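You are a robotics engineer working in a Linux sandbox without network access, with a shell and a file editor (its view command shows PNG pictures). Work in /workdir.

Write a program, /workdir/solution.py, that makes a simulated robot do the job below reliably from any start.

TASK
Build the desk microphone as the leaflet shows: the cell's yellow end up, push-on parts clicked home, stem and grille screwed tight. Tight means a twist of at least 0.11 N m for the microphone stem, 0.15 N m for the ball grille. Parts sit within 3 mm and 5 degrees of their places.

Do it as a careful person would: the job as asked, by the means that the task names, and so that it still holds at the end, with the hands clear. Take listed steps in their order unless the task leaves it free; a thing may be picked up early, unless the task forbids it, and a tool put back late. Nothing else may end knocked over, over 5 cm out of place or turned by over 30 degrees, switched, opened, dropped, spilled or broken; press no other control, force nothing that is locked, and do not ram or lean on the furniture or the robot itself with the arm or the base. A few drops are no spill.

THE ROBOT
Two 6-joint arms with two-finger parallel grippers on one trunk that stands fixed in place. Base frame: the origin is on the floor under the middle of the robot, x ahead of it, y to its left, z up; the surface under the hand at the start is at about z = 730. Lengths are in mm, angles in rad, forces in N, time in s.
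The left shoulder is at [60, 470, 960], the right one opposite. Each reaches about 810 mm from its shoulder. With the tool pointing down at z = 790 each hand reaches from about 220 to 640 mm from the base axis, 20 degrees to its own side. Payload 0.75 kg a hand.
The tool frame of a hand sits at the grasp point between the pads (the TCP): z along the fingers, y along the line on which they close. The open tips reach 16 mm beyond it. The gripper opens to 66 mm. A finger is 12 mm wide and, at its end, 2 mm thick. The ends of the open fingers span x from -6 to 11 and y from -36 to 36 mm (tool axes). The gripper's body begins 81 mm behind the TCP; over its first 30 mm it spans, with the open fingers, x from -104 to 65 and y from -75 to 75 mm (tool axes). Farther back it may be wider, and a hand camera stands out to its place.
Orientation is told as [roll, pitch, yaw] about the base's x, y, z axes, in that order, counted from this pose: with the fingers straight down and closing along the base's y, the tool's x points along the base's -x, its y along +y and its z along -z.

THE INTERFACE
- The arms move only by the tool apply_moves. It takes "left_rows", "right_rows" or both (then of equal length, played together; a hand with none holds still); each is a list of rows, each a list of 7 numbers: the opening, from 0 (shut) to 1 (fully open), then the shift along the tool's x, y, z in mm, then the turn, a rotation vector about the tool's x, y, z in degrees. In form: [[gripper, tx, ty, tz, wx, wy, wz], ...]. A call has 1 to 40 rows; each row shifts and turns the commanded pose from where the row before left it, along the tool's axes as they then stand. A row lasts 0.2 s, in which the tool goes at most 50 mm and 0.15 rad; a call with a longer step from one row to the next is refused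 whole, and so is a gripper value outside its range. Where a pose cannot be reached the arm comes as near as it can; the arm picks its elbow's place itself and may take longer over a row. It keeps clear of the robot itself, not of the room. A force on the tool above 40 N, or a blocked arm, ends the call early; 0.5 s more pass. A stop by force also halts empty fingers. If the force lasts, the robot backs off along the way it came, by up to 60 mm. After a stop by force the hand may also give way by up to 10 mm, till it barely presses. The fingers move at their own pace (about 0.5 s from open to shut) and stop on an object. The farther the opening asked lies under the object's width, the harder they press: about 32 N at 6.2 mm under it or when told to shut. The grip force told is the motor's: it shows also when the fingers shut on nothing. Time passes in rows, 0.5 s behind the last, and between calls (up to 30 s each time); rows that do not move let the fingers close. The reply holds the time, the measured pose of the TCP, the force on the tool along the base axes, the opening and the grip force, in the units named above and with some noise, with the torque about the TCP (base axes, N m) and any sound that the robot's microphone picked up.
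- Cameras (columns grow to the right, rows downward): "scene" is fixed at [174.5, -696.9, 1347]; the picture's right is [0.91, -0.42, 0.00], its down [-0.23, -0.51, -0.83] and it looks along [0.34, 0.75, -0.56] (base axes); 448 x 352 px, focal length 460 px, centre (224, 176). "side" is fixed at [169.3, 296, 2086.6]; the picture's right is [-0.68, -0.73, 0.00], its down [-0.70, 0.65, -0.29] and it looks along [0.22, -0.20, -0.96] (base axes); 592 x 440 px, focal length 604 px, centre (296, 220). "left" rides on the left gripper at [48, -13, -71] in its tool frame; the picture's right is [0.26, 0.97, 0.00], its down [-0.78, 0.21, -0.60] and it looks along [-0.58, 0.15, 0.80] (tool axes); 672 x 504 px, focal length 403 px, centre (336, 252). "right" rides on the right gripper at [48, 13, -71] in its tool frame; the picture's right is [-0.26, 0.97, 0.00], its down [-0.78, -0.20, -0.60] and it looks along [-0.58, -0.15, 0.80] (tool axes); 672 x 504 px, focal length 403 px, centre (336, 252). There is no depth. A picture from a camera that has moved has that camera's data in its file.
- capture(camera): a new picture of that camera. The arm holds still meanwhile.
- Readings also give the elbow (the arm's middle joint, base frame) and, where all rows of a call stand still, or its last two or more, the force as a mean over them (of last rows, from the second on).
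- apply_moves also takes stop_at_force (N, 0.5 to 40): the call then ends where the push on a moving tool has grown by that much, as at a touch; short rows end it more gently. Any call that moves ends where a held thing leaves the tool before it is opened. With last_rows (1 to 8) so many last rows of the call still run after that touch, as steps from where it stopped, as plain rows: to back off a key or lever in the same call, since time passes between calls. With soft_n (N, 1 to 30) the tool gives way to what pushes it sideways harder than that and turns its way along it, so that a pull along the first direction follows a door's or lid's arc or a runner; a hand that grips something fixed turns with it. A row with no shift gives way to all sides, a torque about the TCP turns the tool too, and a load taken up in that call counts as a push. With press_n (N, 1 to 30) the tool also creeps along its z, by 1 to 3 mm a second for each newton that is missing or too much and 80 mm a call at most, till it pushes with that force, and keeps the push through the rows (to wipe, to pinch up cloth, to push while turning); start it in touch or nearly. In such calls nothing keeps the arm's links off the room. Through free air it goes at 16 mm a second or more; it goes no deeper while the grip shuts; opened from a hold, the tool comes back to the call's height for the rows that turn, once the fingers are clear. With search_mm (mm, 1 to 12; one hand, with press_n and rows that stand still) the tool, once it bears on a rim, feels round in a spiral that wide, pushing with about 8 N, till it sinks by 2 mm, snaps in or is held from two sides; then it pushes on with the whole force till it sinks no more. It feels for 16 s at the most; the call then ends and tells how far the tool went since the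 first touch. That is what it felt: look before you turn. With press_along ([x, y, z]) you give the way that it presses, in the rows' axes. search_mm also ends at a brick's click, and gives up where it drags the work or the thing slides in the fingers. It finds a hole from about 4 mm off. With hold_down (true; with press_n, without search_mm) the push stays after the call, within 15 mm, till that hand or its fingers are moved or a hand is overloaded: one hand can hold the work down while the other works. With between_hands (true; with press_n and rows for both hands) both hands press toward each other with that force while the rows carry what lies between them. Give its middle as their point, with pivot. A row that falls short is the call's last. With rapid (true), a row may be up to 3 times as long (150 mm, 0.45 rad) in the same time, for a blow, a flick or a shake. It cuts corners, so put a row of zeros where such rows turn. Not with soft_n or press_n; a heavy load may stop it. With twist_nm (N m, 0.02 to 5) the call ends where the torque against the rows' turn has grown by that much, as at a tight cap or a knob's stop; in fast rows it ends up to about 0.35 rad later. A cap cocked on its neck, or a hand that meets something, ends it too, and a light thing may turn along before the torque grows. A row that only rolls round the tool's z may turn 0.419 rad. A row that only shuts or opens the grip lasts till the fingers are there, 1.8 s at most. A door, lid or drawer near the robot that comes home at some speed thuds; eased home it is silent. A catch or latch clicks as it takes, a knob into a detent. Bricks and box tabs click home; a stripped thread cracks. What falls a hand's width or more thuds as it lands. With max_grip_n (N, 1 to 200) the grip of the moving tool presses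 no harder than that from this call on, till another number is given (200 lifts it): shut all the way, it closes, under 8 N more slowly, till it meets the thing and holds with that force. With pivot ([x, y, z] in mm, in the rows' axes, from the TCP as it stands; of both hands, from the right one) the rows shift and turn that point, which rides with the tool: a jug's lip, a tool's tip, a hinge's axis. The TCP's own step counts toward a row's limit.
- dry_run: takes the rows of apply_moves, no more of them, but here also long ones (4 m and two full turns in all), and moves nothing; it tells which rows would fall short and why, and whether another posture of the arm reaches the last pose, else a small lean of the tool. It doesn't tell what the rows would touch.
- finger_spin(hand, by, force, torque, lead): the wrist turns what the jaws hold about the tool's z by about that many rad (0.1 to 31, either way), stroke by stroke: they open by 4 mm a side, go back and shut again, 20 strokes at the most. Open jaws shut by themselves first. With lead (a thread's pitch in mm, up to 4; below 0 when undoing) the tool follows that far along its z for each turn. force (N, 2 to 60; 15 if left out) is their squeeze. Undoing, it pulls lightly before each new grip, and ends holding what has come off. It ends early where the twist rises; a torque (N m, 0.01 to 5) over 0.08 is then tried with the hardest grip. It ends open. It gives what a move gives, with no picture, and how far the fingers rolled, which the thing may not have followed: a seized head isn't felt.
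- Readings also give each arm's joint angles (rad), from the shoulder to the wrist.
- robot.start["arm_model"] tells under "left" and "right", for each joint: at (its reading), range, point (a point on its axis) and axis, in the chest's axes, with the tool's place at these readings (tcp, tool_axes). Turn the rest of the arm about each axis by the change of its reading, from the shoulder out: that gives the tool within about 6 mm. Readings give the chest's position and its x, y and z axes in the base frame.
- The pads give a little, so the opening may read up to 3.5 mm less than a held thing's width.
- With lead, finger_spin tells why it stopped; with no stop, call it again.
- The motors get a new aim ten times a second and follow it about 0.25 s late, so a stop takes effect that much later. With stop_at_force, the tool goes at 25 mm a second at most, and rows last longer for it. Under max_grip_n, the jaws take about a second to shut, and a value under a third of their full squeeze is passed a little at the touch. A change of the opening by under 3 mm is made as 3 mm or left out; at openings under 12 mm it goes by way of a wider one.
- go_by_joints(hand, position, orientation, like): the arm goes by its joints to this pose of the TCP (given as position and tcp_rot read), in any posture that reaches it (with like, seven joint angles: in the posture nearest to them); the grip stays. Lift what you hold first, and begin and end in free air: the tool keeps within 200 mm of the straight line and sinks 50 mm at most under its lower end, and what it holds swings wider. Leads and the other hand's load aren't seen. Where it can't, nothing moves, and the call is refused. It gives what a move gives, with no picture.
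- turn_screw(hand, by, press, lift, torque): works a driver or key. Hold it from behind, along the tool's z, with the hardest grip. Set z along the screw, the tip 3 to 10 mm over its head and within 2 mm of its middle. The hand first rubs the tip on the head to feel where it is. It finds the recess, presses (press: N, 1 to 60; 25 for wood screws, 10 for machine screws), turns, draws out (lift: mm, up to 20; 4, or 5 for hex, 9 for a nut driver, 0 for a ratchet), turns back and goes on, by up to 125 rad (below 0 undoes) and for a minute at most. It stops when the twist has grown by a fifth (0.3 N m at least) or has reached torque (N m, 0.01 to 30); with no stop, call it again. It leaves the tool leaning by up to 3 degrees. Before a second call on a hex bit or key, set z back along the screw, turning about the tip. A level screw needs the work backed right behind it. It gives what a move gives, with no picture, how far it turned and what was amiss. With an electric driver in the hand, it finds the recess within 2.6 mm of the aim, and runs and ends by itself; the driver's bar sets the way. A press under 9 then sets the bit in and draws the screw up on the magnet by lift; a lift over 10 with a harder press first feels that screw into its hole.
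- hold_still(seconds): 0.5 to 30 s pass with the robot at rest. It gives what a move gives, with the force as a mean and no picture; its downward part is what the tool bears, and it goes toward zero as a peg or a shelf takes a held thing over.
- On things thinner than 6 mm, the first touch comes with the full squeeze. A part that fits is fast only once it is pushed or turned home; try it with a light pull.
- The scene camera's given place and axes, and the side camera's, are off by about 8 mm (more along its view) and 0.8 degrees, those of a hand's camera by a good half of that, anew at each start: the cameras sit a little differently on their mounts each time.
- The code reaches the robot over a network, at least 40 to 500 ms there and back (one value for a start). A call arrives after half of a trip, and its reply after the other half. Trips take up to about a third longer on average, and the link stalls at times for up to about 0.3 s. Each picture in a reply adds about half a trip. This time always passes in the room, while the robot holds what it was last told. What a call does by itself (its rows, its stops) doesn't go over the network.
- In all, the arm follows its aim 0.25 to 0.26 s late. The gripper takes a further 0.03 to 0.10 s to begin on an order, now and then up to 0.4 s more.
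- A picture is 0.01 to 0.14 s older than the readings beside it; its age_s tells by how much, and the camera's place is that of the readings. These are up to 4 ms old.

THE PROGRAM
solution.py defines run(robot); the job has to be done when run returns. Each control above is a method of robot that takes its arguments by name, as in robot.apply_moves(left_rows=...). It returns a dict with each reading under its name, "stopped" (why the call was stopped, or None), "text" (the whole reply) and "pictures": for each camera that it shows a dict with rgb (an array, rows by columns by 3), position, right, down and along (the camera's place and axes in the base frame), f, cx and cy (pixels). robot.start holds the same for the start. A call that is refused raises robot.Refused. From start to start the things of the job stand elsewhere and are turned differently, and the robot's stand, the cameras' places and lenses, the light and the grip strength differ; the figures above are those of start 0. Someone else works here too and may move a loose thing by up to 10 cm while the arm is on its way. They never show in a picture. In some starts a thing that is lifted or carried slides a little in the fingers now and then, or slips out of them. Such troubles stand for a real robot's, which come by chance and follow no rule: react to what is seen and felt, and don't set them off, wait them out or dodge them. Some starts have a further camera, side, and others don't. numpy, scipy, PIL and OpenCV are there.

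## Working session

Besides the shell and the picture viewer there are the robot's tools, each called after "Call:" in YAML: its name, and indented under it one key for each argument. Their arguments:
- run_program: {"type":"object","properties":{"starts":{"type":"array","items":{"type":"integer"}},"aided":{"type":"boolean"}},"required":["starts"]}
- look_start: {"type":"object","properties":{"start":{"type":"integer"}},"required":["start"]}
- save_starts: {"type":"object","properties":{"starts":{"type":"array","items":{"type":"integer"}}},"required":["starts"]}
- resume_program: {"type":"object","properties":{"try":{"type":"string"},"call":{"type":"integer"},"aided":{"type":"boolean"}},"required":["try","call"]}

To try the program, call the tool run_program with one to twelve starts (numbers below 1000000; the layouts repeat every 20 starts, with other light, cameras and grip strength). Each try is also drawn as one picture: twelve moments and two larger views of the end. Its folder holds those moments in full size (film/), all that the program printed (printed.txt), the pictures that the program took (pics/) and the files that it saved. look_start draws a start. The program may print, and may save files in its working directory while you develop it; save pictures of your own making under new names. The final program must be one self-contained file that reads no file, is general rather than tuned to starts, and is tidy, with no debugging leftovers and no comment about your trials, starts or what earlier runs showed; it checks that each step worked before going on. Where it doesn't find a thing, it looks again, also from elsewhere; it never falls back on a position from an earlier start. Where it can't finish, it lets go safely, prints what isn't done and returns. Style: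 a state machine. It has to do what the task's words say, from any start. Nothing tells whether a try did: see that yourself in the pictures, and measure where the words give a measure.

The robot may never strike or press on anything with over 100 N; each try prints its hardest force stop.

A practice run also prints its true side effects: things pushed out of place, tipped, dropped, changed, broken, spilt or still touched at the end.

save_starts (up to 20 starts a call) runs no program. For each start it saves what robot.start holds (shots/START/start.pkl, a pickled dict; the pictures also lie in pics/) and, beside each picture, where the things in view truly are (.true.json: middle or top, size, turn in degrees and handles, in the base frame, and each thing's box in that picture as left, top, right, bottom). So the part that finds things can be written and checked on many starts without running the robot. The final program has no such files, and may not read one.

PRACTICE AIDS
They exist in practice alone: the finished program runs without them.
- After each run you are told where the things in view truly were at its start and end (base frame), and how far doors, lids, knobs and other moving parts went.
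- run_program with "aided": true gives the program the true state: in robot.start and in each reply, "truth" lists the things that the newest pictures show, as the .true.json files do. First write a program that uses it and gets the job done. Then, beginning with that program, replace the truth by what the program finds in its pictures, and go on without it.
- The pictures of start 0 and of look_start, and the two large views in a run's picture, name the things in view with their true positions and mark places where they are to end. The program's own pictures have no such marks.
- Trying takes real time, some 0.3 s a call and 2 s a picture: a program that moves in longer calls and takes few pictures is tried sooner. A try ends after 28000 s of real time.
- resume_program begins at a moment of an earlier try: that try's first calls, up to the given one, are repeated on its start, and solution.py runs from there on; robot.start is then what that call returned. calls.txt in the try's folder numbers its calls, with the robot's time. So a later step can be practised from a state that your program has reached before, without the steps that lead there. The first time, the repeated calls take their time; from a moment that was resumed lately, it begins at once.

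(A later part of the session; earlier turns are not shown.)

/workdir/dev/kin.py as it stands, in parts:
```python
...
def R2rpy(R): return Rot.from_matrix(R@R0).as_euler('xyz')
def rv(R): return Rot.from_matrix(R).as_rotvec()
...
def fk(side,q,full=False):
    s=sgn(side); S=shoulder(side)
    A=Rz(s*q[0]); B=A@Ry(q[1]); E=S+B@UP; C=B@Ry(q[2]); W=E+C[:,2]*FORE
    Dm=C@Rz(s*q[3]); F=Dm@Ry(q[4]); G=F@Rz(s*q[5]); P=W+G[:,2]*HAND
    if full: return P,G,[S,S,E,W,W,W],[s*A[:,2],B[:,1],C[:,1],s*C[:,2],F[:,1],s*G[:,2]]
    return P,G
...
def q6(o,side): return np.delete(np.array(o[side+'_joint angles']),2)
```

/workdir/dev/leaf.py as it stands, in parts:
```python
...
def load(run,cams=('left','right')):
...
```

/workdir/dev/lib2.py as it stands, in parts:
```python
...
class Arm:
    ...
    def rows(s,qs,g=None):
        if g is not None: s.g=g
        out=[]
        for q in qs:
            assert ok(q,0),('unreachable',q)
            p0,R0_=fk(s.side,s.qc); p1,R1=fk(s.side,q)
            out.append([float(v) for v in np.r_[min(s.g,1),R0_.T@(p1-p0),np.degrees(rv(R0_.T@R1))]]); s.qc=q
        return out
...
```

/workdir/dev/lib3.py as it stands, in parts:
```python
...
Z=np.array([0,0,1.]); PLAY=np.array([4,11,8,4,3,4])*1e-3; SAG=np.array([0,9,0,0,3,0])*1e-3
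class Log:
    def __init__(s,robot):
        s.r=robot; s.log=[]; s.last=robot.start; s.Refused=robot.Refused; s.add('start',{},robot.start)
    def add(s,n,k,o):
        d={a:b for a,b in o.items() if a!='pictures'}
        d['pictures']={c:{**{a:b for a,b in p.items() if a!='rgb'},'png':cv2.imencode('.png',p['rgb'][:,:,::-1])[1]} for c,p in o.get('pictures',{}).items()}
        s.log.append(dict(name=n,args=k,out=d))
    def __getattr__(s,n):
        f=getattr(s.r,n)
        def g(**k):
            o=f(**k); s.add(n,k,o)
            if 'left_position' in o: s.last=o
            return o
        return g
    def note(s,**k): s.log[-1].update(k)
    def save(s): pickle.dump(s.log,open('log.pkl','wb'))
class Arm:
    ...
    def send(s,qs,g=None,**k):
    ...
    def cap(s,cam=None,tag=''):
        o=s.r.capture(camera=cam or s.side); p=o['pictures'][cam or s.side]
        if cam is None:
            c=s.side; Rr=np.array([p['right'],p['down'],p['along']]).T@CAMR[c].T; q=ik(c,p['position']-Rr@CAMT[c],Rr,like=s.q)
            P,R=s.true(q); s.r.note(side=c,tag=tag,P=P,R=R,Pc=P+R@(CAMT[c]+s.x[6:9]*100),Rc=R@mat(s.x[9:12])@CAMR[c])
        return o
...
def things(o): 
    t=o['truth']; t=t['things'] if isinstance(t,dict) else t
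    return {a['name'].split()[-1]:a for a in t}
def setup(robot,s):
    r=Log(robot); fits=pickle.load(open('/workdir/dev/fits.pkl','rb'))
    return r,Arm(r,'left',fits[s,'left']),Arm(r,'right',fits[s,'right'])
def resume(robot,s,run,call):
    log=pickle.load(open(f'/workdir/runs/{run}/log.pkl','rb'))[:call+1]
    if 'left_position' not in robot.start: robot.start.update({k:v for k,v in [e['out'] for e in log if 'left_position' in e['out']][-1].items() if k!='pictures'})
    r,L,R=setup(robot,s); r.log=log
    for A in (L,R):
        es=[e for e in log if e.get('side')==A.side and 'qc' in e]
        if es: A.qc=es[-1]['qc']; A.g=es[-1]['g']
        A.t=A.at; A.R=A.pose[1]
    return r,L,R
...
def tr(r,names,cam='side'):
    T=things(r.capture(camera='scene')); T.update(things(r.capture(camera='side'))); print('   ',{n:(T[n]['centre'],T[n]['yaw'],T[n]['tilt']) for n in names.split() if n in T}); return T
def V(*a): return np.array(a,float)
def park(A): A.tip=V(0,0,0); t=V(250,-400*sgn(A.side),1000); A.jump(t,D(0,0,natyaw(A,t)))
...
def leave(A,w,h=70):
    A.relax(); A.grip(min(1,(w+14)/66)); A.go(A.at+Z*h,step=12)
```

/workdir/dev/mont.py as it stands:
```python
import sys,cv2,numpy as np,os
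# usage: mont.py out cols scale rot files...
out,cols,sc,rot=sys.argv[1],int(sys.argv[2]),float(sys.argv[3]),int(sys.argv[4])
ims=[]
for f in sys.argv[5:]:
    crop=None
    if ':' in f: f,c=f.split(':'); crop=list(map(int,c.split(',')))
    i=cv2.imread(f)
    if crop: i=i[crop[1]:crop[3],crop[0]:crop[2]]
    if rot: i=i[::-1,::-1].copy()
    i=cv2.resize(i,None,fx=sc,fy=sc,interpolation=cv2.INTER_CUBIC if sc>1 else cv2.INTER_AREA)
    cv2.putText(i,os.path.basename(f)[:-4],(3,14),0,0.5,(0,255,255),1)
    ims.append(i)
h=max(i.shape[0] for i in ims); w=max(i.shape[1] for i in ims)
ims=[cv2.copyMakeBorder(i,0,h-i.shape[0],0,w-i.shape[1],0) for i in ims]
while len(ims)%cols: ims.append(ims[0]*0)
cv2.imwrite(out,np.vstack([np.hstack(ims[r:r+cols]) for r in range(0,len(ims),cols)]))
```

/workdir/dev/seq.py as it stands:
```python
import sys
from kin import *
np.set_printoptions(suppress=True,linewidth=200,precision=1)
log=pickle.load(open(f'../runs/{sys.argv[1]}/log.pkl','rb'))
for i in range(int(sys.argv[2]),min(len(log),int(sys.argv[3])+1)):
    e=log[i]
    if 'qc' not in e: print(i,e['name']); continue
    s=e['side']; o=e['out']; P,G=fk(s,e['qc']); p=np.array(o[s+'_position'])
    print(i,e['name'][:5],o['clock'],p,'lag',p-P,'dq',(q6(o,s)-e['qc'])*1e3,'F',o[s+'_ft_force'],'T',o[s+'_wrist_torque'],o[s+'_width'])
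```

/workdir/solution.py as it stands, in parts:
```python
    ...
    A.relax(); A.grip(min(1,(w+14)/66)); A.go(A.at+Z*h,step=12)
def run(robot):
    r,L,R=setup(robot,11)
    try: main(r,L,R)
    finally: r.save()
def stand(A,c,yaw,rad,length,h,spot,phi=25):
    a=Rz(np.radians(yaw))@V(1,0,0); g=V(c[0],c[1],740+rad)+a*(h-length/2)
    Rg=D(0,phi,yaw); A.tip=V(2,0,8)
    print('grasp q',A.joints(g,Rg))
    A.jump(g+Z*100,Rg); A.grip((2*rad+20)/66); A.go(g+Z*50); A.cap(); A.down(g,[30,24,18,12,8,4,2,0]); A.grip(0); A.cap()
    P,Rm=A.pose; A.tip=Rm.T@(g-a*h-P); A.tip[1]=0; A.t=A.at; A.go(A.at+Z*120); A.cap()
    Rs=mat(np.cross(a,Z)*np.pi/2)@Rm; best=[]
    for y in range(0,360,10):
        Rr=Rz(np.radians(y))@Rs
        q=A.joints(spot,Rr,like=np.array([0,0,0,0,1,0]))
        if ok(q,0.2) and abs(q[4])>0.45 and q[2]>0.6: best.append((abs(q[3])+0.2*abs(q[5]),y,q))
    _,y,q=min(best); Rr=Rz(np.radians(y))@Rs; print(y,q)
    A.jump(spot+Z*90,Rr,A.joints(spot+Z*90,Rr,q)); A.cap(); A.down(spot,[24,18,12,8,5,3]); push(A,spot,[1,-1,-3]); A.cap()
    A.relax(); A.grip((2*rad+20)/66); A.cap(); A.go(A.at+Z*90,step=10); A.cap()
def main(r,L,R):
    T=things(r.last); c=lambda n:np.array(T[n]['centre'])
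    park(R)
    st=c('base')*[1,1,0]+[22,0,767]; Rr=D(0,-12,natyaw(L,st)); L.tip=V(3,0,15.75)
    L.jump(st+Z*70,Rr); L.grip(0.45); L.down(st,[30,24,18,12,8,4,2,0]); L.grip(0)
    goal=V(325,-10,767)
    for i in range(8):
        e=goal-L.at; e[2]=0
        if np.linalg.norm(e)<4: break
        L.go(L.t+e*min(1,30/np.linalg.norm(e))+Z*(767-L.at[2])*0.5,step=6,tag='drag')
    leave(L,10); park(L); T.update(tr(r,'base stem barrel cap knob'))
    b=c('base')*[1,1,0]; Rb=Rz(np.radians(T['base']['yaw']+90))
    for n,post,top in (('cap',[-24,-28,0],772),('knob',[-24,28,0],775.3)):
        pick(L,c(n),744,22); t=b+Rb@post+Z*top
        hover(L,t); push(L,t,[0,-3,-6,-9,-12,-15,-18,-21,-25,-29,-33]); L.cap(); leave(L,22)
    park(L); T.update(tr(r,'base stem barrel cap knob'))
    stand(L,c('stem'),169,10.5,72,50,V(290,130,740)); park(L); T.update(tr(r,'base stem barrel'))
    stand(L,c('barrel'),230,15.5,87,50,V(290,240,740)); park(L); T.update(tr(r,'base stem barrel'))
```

```bash
cd /workdir/dev; python - <<'E'
import pickle
log=pickle.load(open('../runs/010_start11/log.pkl','rb'))
for i in (0,25,26,30):
    t=log[i]['out'].get('truth'); 
    if t is None: continue
    t=t['things'] if isinstance(t,dict) else t
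    print(i,log[i]['name'],[(a['name'],a.get('centre')) for a in t])
print(t[0])
E
ls ../runs/010_start11; cat ../runs/010_start11/*.json 2>/dev/null | head -30
```

```text
0 start [('microphone cell', [466.0, -96.0, 765.0]), ('channel colour ring', [497.0, -271.0, 745.0]), ('gain wheel knob', [333.0, 108.0, 748.0]), ('talk button cap', [298.0, 245.0, 748.0]), ('microphone stem', [379.0, 137.0, 750.0]), ('microphone barrel', [412.0, 305.0, 756.0]), ('ball grille', [306.0, -217.0, 768.0]), ('microphone capsule', [518.0, -322.0, 753.0]), ('microphone base', [423.0, 0.0, 758.0]), ('microphone work board', [478.0, 0.0, 750.0]), ('microphone leaflet', [642.0, 0.0, 873.0])]
25 capture [('microphone cell', [466.0, -96.0, 765.0]), ('channel colour ring', [497.0, -271.0, 745.0]), ('gain wheel knob', [333.0, 108.0, 748.0]), ('talk button cap', [298.0, 245.0, 748.0]), ('microphone stem', [378.0, 134.0, 750.0]), ('microphone barrel', [427.0, 293.0, 756.0]), ('ball grille', [306.0, -217.0, 768.0]), ('microphone capsule', [518.0, -322.0, 753.0])]
26 capture [('microphone cell', [466.0, -96.0, 765.0]), ('channel colour ring', [497.0, -271.0, 745.0]), ('gain wheel knob', [333.0, 108.0, 748.0]), ('talk button cap', [298.0, 245.0, 748.0]), ('microphone stem', [378.0, 134.0, 750.0]), ('microphone barrel', [427.0, 293.0, 756.0]), ('ball grille', [306.0, -217.0, 768.0]), ('microphone capsule', [518.0, -322.0, 753.0])]
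30 capture [('microphone cell', [466.0, -96.0, 765.0]), ('channel colour ring', [497.0, -271.0, 745.0]), ('gain wheel knob', [333.0, 108.0, 748.0]), ('talk button cap', [298.0, 245.0, 748.0]), ('microphone stem', [378.0, 134.0, 750.0]), ('microphone barrel', [427.0, 293.0, 756.0]), ('ball grille', [306.0, -217.0, 768.0]), ('microphone capsule', [518.0, -322.0, 753.0]), ('microphone base', [296.0, -19.0, 758.0]), ('microphone work board', [478.0, 0.0, 750.0]), ('microphone leaflet', [642.0, 0.0, 873.0])]
{'name': 'microphone cell', 'centre': [466.0, -96.0, 765.0], 'size': [14.0, 14.0, 50.0], 'yaw': 103.0, 'tilt': 0, 'foot_top_z': [740.0, 790.0]}
calls.txt
film
film.png
log.pkl
pics
printed.txt
solution.py
```

```bash
cd /workdir; python - <<'E'
s=open('dev/lib3.py').read()
s=s.replace("        s.log.append(dict(name=n,args=k,out=d))","        s.log.append(dict(name=n,args=k,out=d))\n        if o.get('truth'): TR.update(things(o))")
s=s.replace("class Log:","TR={}\ndef c(n): return np.array(TR[n]['centre'])\nclass Log:")
s=s.replace("T=things(r.capture(camera='scene')); T.update(things(r.capture(camera='side')));","r.capture(camera=cam); T=TR;")
s=s.replace("c=s.side; Rr=","c=s.side; Rr=")
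s=s.replace("r,L,R=setup(robot,s); r.log=log","r,L,R=setup(robot,s); r.log=log\n    for e in log:\n        if e['out'].get('truth'): TR.update(things(e['out']))")
open('dev/lib3.py','w').write(s)
s=open('dev/x_5.py').read()
s=s.replace("    T=things(r.last); c=lambda n:np.array(T[n]['centre'])\n","    T=TR\n").replace("def stand(A,c,","def stand(A,c0,").replace("V(c[0],c[1],740+rad)","V(c0[0],c0[1],740+rad)")
s=s.replace("leave(L,10); park(L);","leave(L,10); L.cap(); park(L);")
s=s.replace("if np.linalg.norm(e)<4: break","if e[0]>-4: break")
open('dev/x_5.py','w').write(s)
E
cat dev/kin.py dev/lib3.py dev/x_5.py > solution.py
```

```text
(no output)
```

Call:
run_program:
  starts: [11]
  aided: true

```text
start 11: the program crashed; ended at 123 s after 118 calls; force stops 0; side effects: mic stem is still touched; picture: runs/011_start11/film.png
truly, at the start (base frame, mm): microphone cell middle [466.0, -96.0, 765.0], turned 103.0 degrees; channel colour ring middle [497.0, -271.0, 745.0], turned 168.0 degrees; gain wheel knob middle [333.0, 108.0, 748.0], turned -64.0 degrees; talk button cap middle [298.0, 245.0, 748.0], turned 142.0 degrees; microphone stem middle [379.0, 137.0, 750.0], turned 169.0 degrees; microphone barrel middle [412.0, 305.0, 756.0], turned 50.0 degrees; ball grille middle [306.0, -217.0, 768.0], turned -7.0 degrees; microphone capsule middle [518.0, -322.0, 753.0], turned -51.0 degrees; microphone base middle [423.0, 0.0, 758.0], turned -90.0 degrees; microphone work board middle [478.0, 0.0, 750.0], turned -90.0 degrees; microphone leaflet middle [642.0, 0.0, 873.0], turned -90.0 degrees
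truly, at the end (base frame, mm): microphone cell middle [466.0, -96.0, 765.0], turned 103.0 degrees; channel colour ring middle [497.0, -271.0, 745.0], turned 168.0 degrees; gain wheel knob middle [271.0, -3.0, 774.0], turned -89.0 degrees; talk button cap middle [290.0, -55.0, 773.0], turned 125.0 degrees; microphone stem middle [377.0, 135.0, 867.0], turned -99.0 degrees; microphone barrel middle [424.0, 295.0, 756.0], turned -40.0 degrees; ball grille middle [306.0, -217.0, 768.0], turned -7.0 degrees; microphone capsule middle [518.0, -322.0, 753.0], turned -51.0 degrees; microphone base middle [303.0, -21.0, 758.0], turned -70.0 degrees; microphone work board middle [478.0, 0.0, 750.0], turned -90.0 degrees; microphone leaflet middle [642.0, 0.0, 873.0], turned -90.0 degrees
.9 766.2] err [ 0.4 -1.   8.9] [-0.8 -0.4 -0. ] F [-3.4, 7.7, 13.3] Tz -0.03 w 20.1 
94 l h-21 at [271.6  -3.7 765.1] err [ 0.7 -1.8 10.8] [-0.8 -0.4  0.1] F [-4.5, 10.2, 16.4] Tz -0.02 w 19.8 
95 l h-25 at [271.6  -3.6 764. ] err [ 0.8 -1.7 13.7] [-0.7 -0.4 -0. ] F [-5.0, 11.9, 19.3] Tz 0.01 w 19.4 {'heard': 'snap'}
98 l grip at [270.9  -1.8 761.7] err [-0.7  1.7 -2.3] [0.5 0.3 0.1] F [-0.2, 1.2, 2.6] Tz -0.03 w 35.3 
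100 l jump at [250.1 399.6 997.4] err [ 0.1 -0.4 -2.6] [ 0.3  0.7 -0.1] F [2.9, -1.6, 0.5] Tz 0.09 w 35.3 
    {'base': ([303.0, -21.0, 758.0], -70.0, 0), 'stem': ([378.0, 134.0, 750.0], -101.0, 90), 'barrel': ([424.0, 295.0, 756.0], -40.0, 90), 'cap': ([290.0, -55.0, 773.0], 125.0, 0), 'knob': ([271.0, -3.0, 774.0], -89.0, 0)}
grasp q [ 0.99  0.57  1.94 -0.86  0.45 -1.66]
102 l jump at [361.2 143.6 843.3] err [-3.1  6.9 -7.2] [1.  0.8 0.9] F [-1.8, 3.1, 0.4] Tz 0.09 w 35.3 
103 l grip at [361.7 140.8 844. ] err [-2.5  4.2 -6.5] [0.5 0.6 0.3] F [-0.8, 0.1, 1.4] Tz 0.11 w 40.7 
113 l down at [365.4 134.2 750.9] err [ 1.1 -2.4  0.4] [-0.5 -0.1 -0.2] F [-0.1, 0.8, 1.2] Tz -0.07 w 40.7 
114 l grip at [365.2 135.  750.8] err [ 1.  -1.7  0.3] [-0.5 -0.   0.1] F [-0.3, -0.2, 3.0] Tz -0.02 w 19.4 
140 [ 1.07  0.59  2.51  0.11 -1.06 -0.01]
Traceback (most recent call last):
  File "solution.py", line 178, in run
    try: main(r,L,R)
         ~~~~^^^^^^^
  File "solution.py", line 210, in main
    stand(L,c('stem'),169,10.5,72,50,V(290,130,740)); park(L); T.update(tr(r,'base stem barrel'))
    ~~~~~^^^^^^^^^^^^^^^^^^^^^^^^^^^^^^^^^^^^^^^^^^^
  File "solution.py", line 192, in stand
    A.jump(spot+Z*90,Rr,A.joints(spot+Z*90,Rr,q)); A.cap(); A.down(spot,[24,18,12,8,5,3]); push(A,spot,[1,-1,-3]); A.cap()
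    ~~~~~~^^^^^^^^^^^^^^^^^^^^^^^^^^^^^^^^^^^^^^^
  File "solution.py", line 101, in jump
    o=s.r.go_by_joints(hand=s.side,position=P.tolist(),orientation=R2rpy(G).tolist(),like=np.insert(q,2,0).tolist()); s.r.note(side=s.side,qc=s.qc,g=s.g)
  File "solution.py", line 58, in g
    o=f(**k); s.add(n,k,o)
Refused: it found no way there; nothing moved
```

```bash
cd /workdir; sed -n '12,60p' runs/011_start11/printed.txt | cut -c1-170; cd dev; python seq.py 011_start11 100 118
```

```text
20 l grip at [323.1 -11.3 766.4] err [-0.4  0.4 -0.3] [ 0. -0. -0.] F [1.2, -1.9, 3.5] Tz 0.05 w 24.3 
23 l jump at [250.  399.5 996.9] err [-0.  -0.5 -3.1] [ 0.4  0.5 -0.2] F [3.4, -1.4, 1.1] Tz 0.02 w 24.3 
    {'base': ([303.0, -20.0, 758.0], -70.0, 0), 'stem': ([378.0, 134.0, 750.0], -101.0, 90), 'barrel': ([424.0, 296.0, 756.0], -40.0, 90), 'cap': ([298.0, 245.0, 748.0], 
25 l jump at [294.3 251.  839.6] err [-3.7  6.  -4.4] [0.8 0.9 0.2] F [-4.0, 2.2, 1.0] Tz 0.05 w 24.3 
26 l grip at [294.2 249.7 839.2] err [-3.8  4.7 -4.8] [0.8 0.9 0. ] F [-3.1, 2.6, 0.3] Tz -0.02 w 40.3 
36 l down at [296.4 245.7 743.1] err [-1.6  0.7 -0.9] [0.3 0.2 0.1] F [0.0, 0.1, 2.1] Tz 0.01 w 40.3 
37 l grip at [296.3 245.6 742.6] err [-1.7  0.6 -1.4] [ 0.2  0.3 -0. ] F [-2.0, 1.2, 3.2] Tz 0.04 w 20.5 
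tip [ 1.36  0.   18.35]
41 l jump at [288.4 -49.1 820.8] err [ -1.6   5.4 -11.2] [1.5 0.6 0.1] F [-4.7, 10.1, 0.1] Tz -0.02 w 20.5 
49 l down at [290.4 -55.5 774. ] err [ 0.4 -1.  -0.5] [-0.7 -0.1  0.1] F [-2.4, 4.6, 1.4] Tz -0.03 w 20.5 
51 l h0 at [289.9 -55.6 772.8] err [-0.1 -1.1  0.8] [-0.8 -0.1  0.1] F [1.0, -1.9, 1.7] Tz 0.0 w 20.5 
52 l h-3 at [290.  -55.5 771.9] err [-0.  -1.   2.9] [-0.7 -0.1  0.1] F [-0.3, 4.5, 4.0] Tz 0.03 w 20.5 
53 l h-6 at [290.2 -54.7 766.1] err [ 0.2 -0.2  0.1] [-0.5  0.   0.1] F [-3.1, 6.8, 3.8] Tz 0.02 w 20.5 
54 l h-9 at [290.4 -55.3 766.1] err [ 0.4 -0.7  3.1] [-0.7 -0.   0.1] F [-2.6, 6.2, 5.6] Tz 0.01 w 20.5 
55 l h-12 at [290.7 -55.7 766.1] err [ 0.7 -1.2  6.1] [-0.8 -0.1  0.1] F [-2.2, 3.8, 7.2] Tz 0.02 w 20.5 
56 l h-15 at [290.6 -55.3 765. ] err [ 0.6 -0.8  8. ] [-0.6 -0.   0.1] F [-6.7, 13.6, 12.8] Tz 0.0 w 20.5 {'heard': 'snap'}
59 l grip at [290.5 -54.4 762.2] err [-0.1  0.9 -2.7] [ 0.5  0.1 -0. ] F [-3.7, 7.8, 3.1] Tz 0.01 w 35.7 
61 l jump at [329.2 110.9 829.2] err [ -3.8   2.9 -14.8] [ 1.6  1.1 -0.3] F [3.7, -5.4, -2.4] Tz -0.02 w 35.7 
62 l grip at [329.  111.3 829.1] err [ -4.    3.3 -14.9] [ 1.7  1.1 -0.3] F [3.3, -4.6, -2.0] Tz -0.13 w 39.5 
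72 l down at [332.5 108.7 743.5] err [-0.5  0.7 -0.5] [-0.2  0.1  0.1] F [-0.1, 1.0, 2.6] Tz 0.03 w 39.5 
73 l grip at [332.5 108.6 743.2] err [-0.5  0.6 -0.8] [-0.2  0.1  0.1] F [-1.3, 1.1, 1.8] Tz -0.05 w 20.1 
tip [ 2.25  0.   18.98]
77 l jump at [267.5   3.6 826. ] err [-3.3  5.5 -9.3] [1.3 0.7 0.1] F [-2.8, 7.7, 0.4] Tz -0.01 w 20.5 
85 l down at [271.4  -2.7 779. ] err [ 0.5 -0.8  1.2] [-0.4 -0.3  0. ] F [-0.1, 0.1, 1.6] Tz 0.01 w 20.5 
87 l h0 at [271.3  -2.2 775.9] err [ 0.4 -0.3  0.6] [-0.6 -0.4 -0. ] F [0.9, -1.6, 1.7] Tz -0.04 w 20.5 
88 l h-3 at [270.8  -2.  772.5] err [-0.1 -0.1  0.2] [-0.6 -0.4  0. ] F [1.2, -2.1, 0.6] Tz -0.05 w 20.5 
89 l h-6 at [270.7  -2.  769.7] err [-0.2 -0.1  0.4] [-0.6 -0.4  0. ] F [-1.1, 0.2, 1.9] Tz -0.02 w 20.5 
90 l h-9 at [270.9  -2.2 767.3] err [-0.  -0.3  1. ] [-0.6 -0.3  0. ] F [0.2, 1.1, 2.1] Tz 0.0 w 20.5 
91 l h-12 at [271.   -2.6 766.5] err [ 0.1 -0.7  3.2] [-0.7 -0.4 -0. ] F [-0.1, 1.8, 6.7] Tz 0.02 w 20.5 
92 l h-15 at [271.1  -2.7 766.3] err [ 0.2 -0.8  6. ] [-0.7 -0.4 -0. ] F [-2.2, 4.9, 8.8] Tz -0.02 w 20.5 
93 l h-18 at [271.2  -2.9 766.2] err [ 0.4 -1.   8.9] [-0.8 -0.4 -0. ] F [-3.4, 7.7, 13.3] Tz -0.03 w 20.1 
94 l h-21 at [271.6  -3.7 765.1] err [ 0.7 -1.8 10.8] [-0.8 -0.4  0.1] F [-4.5, 10.2, 16.4] Tz -0.02 w 19.8 
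95 l h-25 at [271.6  -3.6 764. ] err [ 0.8 -1.7 13.7] [-0.7 -0.4 -0. ] F [-5.0, 11.9, 19.3] Tz 0.01 w 19.4 {'heard': 'snap'}
98 l grip at [270.9  -1.8 761.7] err [-0.7  1.7 -2.3] [0.5 0.3 0.1] F [-0.2, 1.2, 2.6] Tz -0.03 w 35.3 
100 l jump at [250.1 399.6 997.4] err [ 0.1 -0.4 -2.6] [ 0.3  0.7 -0.1] F [2.9, -1.6, 0.5] Tz 0.09 w 35.3 
    {'base': ([303.0, -21.0, 758.0], -70.0, 0), 'stem': ([378.0, 134.0, 750.0], -101.0, 90), 'barrel': ([424.0, 295.0, 756.0], -40.0, 90), 'cap': ([290.0, -55.0, 773.0], 
grasp q [ 0.99  0.57  1.94 -0.86  0.45 -1.66]
102 l jump at [361.2 143.6 843.3] err [-3.1  6.9 -7.2] [1.  0.8 0.9] F [-1.8, 3.1, 0.4] Tz 0.09 w 35.3 
103 l grip at [361.7 140.8 844. ] err [-2.5  4.2 -6.5] [0.5 0.6 0.3] F [-0.8, 0.1, 1.4] Tz 0.11 w 40.7 
113 l down at [365.4 134.2 750.9] err [ 1.1 -2.4  0.4] [-0.5 -0.1 -0.2] F [-0.1, 0.8, 1.2] Tz -0.07 w 40.7 
114 l grip at [365.2 135.  750.8] err [ 1.  -1.7  0.3] [-0.5 -0.   0.1] F [-0.3, -0.2, 3.0] Tz -0.02 w 19.4 
140 [ 1.07  0.59  2.51  0.11 -1.06 -0.01]
Traceback (most recent call last):
  File "solution.py", line 178, in run
    try: main(r,L,R)
100 go_by 106.5 [253.1 405.3 997.3] lag [ 0.2 -0.4 -2.6] dq [ 1.1 11.4  0.3  0.2  0.7  0.5] F [2.9, -1.6, 0.5] T [0.03, -0.04, 0.09] 35.3
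101 capture
102 go_by 109.1 [360.2 141.  851.4] lag [-2.8  6.8 -7. ] dq [-1.8  6.7 13.3 -0.6  7.4 11.6] F [-1.8, 3.1, 0.4] T [0.02, 0.06, 0.09] 35.3
103 apply 110.2 [360.6 138.3 851.9] lag [-2.4  4.1 -6.5] dq [-1.8  6.7 13.3 -0.6 -6.6  6.6] F [-0.8, 0.1, 1.4] T [0.07, 0.1, 0.11] 40.7
104 apply 111.4 [359.8 138.2 803.9] lag [-1.3  3.4 -1.6] dq [-2.1  0.   2.9  8.1  7.9 -8.9] F [0.7, -0.6, 1.7] T [0.09, 0.03, -0.01] 40.7
105 capture
106 apply 112.8 [360.  136.7 784.7] lag [-4.   8.1 -4.8] dq [-1.5 -0.6 17.3  5.5  7.8 -7.7] F [-2.0, 3.4, 2.3] T [0.13, 0.03, 0.02] 40.7
107 apply 113.7 [360.1 136.  779.1] lag [-4.5  7.  -4.4] dq [  0.3   1.   15.1   8.3   9.7 -12.9] F [-1.6, 4.0, 1.8] T [0.09, 0.01, 0.02] 40.7
108 apply 114.5 [360.6 136.1 770.7] lag [-3.9  7.2 -5.9] dq [ 0.2  4.3 15.   0.8  8.2 -1.9] F [-1.1, 3.1, 2.2] T [0.08, 0.0, 0.03] 40.7
109 apply 115.5 [361.1 132.5 765.7] lag [-5.   6.7 -7.1] dq [-0.4  5.2 17.4  2.2 -0.7  0.4] F [-2.0, 3.2, 2.8] T [0.08, 0.03, 0.02] 40.7
110 apply 116.4 [362.  131.1 764.3] lag [-5.2  5.6 -6.1] dq [ 1.3  4.8 15.6  6.9  0.5 -8.9] F [-2.7, 3.3, 3.3] T [0.1, 0.01, 0.01] 40.7
111 apply 117.3 [362.7 130.8 762. ] lag [-5.   4.8 -5.1] dq [  3.    3.5  11.   12.9   4.6 -18.4] F [-2.4, 2.7, 2.0] T [0.1, 0.0, 0.04] 40.7
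112 apply 118.2 [363.3 129.5 760.6] lag [-4.1  2.4 -4.2] dq [ 4.   4.5  8.1  1.6 -1.  -5.9] F [-0.5, 0.4, 2.4] T [0.12, -0.03, 0.01] 40.7
113 apply 119.2 [363.6 129.6 758.5] lag [-3.3  0.8 -4.2] dq [ 5.3  6.5  3.5 -0.7 -2.6 -0.4] F [-0.1, 0.8, 1.2] T [0.0, -0.03, -0.07] 40.7
114 apply 120.3 [363.5 130.3 758.4] lag [-3.4  1.5 -4.3] dq [ 3.3  6.5  5.5  2.3 -0.6 -0.4] F [-0.3, -0.2, 3.0] T [-0.07, -0.06, -0.02] 19.4
115 capture
116 apply 122.2 [363.6 135.8 875.7] lag [ -5.1   5.2 -19.4] dq [  3.3  30.5  19.6  -4.  -10.1   5.2] F [-0.4, 0.0, -4.0] T [-0.02, -0.01, 0.03] 19.4
117 capture
```

```bash
cd /workdir; python - <<'E'
s=open('dev/x_5.py').read()
a=s.index("def stand("); b=s.index("def main")
open('dev/x_6.py','w').write('''def run(robot):
    r,L,R=resume(robot,11,'011_start11',117)
    try: main(r,L,R)
    finally: r.save()
def main(r,L,R):
    A=L; q1=np.array([1.07,0.3,2.55,0.11,-0.8,-0.01]); q0=A.qc.copy()
    qs=np.linspace(q0,q1,25)[1:]; rows=[]; qq=q0
    for q in qs:
        p0,R0_=fk('left',qq); p1,R1=fk('left',q); rows.append([float(v) for v in np.r_[0,R0_.T@(p1-p0),np.degrees(rv(R0_.T@R1))]]); qq=q
    print([fk('left',q)[0].round() for q in qs[::4]],fk('left',q1)[0])
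    print(r.dry_run(left_rows=rows)['text'])
    for i in range(0,24,4):
        o=A.send(qs[i:i+4]); print(qs[i+3],q6(o,'left'),o['stopped'])
    A.cap('side'); A.cap('scene')
    for q in ([1.07,0.3,2.55,0.11,-1.0,-0.01],[1.07,0.4,2.6,0.11,-1.06,-0.01],[1.07,0.2,2.6,0.11,-0.8,-0.01],[0.9,0.3,2.0,1.3,1.0,-1.3],[1.07,0.3,2.55,0.11,-0.8,-0.01]):
        q=np.array(q); P,G=fk('left',q)
        try:
            o=r.go_by_joints(hand='left',position=P.tolist(),orientation=R2rpy(G).tolist(),like=np.insert(q,2,0).tolist()); print(P,q,q6(o,'left'),o['clock'])
        except robot_refused(r) as e: print(P,q,e)
def robot_refused(r): return r.Refused
''')
E
cat dev/kin.py dev/lib3.py dev/x_6.py > solution.py
```

```text
(no output)
```

Call:
resume_program:
  try: "011_start11"
  call: 117
  aided: true

```text
start 11: the program ran to its end; ended at 137 s after 14 calls; force stops 0; side effects: mic stem is still touched; picture: runs/012_start11/film.png
truly, at the start (base frame, mm): microphone cell middle [466.0, -96.0, 765.0], turned 103.0 degrees; channel colour ring middle [497.0, -271.0, 745.0], turned 168.0 degrees; gain wheel knob middle [333.0, 108.0, 748.0], turned -64.0 degrees; talk button cap middle [298.0, 245.0, 748.0], turned 142.0 degrees; microphone stem middle [379.0, 137.0, 750.0], turned 169.0 degrees; microphone barrel middle [412.0, 305.0, 756.0], turned 50.0 degrees; ball grille middle [306.0, -217.0, 768.0], turned -7.0 degrees; microphone capsule middle [518.0, -322.0, 753.0], turned -51.0 degrees; microphone base middle [423.0, 0.0, 758.0], turned -90.0 degrees; microphone work board middle [478.0, 0.0, 750.0], turned -90.0 degrees; microphone leaflet middle [642.0, 0.0, 873.0], turned -90.0 degrees
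truly, at the end (base frame, mm): microphone cell middle [466.0, -96.0, 765.0], turned 103.0 degrees; channel colour ring middle [497.0, -271.0, 745.0], turned 168.0 degrees; gain wheel knob middle [271.0, -3.0, 774.0], turned -89.0 degrees; talk button cap middle [290.0, -55.0, 773.0], turned 125.0 degrees; microphone stem middle [280.0, 130.0, 830.0], turned 113.0 degrees; microphone barrel middle [424.0, 295.0, 756.0], turned -40.0 degrees; ball grille middle [306.0, -217.0, 768.0], turned -7.0 degrees; microphone capsule middle [518.0, -322.0, 753.0], turned -51.0 degrees; microphone base middle [303.0, -21.0, 758.0], turned -70.0 degrees; microphone work board middle [478.0, 0.0, 750.0], turned -90.0 degrees; microphone leaflet middle [642.0, 0.0, 873.0], turned -90.0 degrees
[array([361., 124., 887.]), array([332., 104., 860.]), array([306.,  91., 844.]), array([287.,  86., 836.]), array([275.,  90., 836.]), array([270., 103., 841.])] [269.77 119.51 849.34]
every row is in reach
[ 0.99  0.27  1.99 -0.43  0.47 -1.7 ] [ 0.99  0.29  1.99 -0.43  0.47 -1.71] None
[ 1.01  0.28  2.1  -0.32  0.21 -1.36] [ 1.01  0.29  2.1  -0.34  0.22 -1.36] None
[ 1.02  0.28  2.21 -0.21 -0.04 -1.03] [ 1.02  0.29  2.21 -0.18 -0.03 -1.05] None
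[ 1.04  0.29  2.33 -0.11 -0.29 -0.69] [ 1.04  0.29  2.33 -0.1  -0.28 -0.7 ] None
[ 1.05  0.29  2.44  0.   -0.55 -0.35] [ 1.05  0.3   2.44 -0.   -0.54 -0.36] None
[ 1.07  0.3   2.55  0.11 -0.8  -0.01] [ 1.06  0.3   2.55  0.11 -0.78 -0.02] None
[279.17 107.99 886.34] [ 1.07  0.3   2.55  0.11 -1.   -0.01] [ 1.07  0.31  2.55  0.11 -0.97 -0.02] 133.8
[268.45 128.99 843.92] [ 1.07  0.4   2.6   0.11 -1.06 -0.01] [ 1.07  0.4   2.6   0.11 -1.05 -0.01] 134.8
[265.48 127.34 876.13] [ 1.07  0.2   2.6   0.11 -0.8  -0.01] [ 1.07  0.22  2.6   0.11 -0.79 -0.01] 136.1
[194.1   40.53 923.71] [ 0.9  0.3  2.   1.3  1.  -1.3] it found no way there; nothing moved
[269.77 119.51 849.34] [ 1.07  0.3   2.55  0.11 -0.8  -0.01] [ 1.07  0.3   2.56  0.11 -0.79 -0.01] 137.3
```

```bash
cd /workdir; ls runs/012_start11/pics; python dev/mont.py v/a.png 2 1.5 0 $(ls runs/012_start11/pics/*side.png | tail -1) $(ls runs/012_start11/pics/*scene.png | tail -1) $(ls runs/011_start11/pics/*left.png | tail -2)
```

```text
139_left.json
139_left.png
148_side.json
148_side.png
149_scene.json
149_scene.png
```

View /workdir/v/a.png

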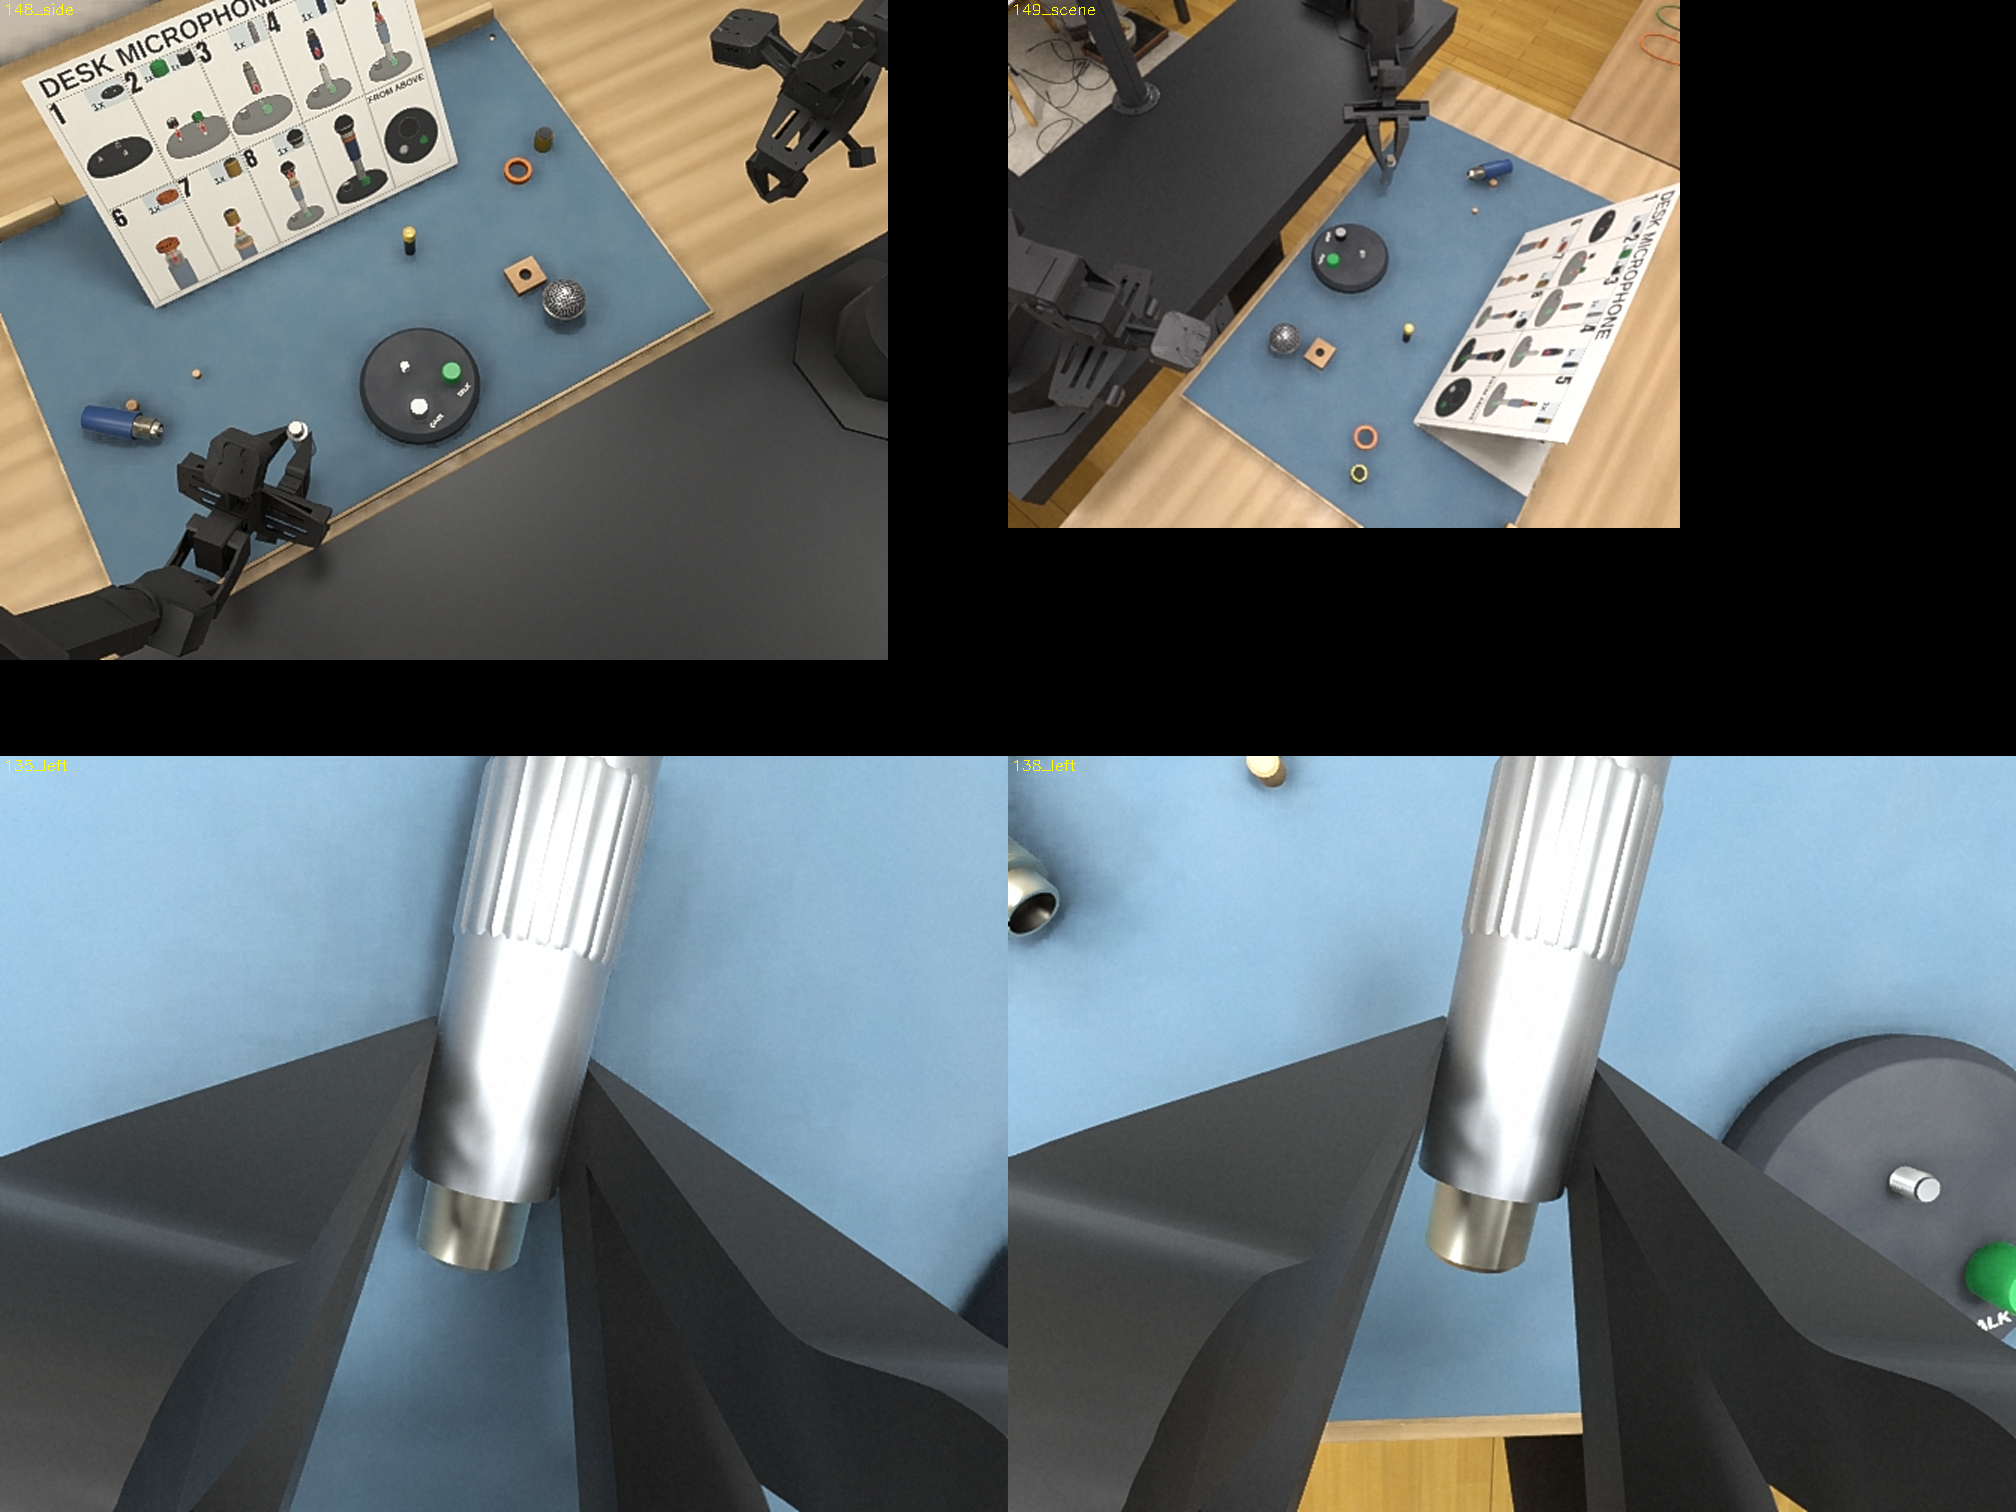

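```bash
cd /workdir/dev; cat > t.py <<'E'
from leaf import *
import json,glob
def cam(f):
    j=json.load(open(f)); return j
d=pickle.load(open('../shots/11/start.pkl','rb')) 
for nm,uvs in (('side',[(360/1.5,526/1.5),(780/1.5,295/1.5)]),('scene',[((1150-1008)/1.5,345/1.5),((1330-1008)/1.5,146/1.5)])):
    p=d['pictures'][nm]; Rc=np.array([p['right'],p['down'],p['along']]).T
    for uv in uvs:
        r=Rc@[(uv[0]-p['cx'])/p['f'],(uv[1]-p['cy'])/p['f'],1]
        print(nm,[ (p['position']+r*(z-p['position'][2])/r[2]).round() for z in (780,800,833)])
E
python t.py; cd ..; python dev/mont.py v/a.png 2 2 0 shots/{3,5,9,10}/pics/*scene.png
```

```text
side [array([188., 114., 780.]), array([184., 114., 800.]), array([177., 115., 833.])]
side [array([ 188., -439.,  780.]), array([ 183., -427.,  800.]), array([ 177., -408.,  833.])]
scene [array([ 128., -370.,  780.]), array([ 139., -372.,  800.]), array([ 156., -376.,  833.])]
scene [array([129., 145., 780.]), array([140., 130., 800.]), array([157., 107., 833.])]
```

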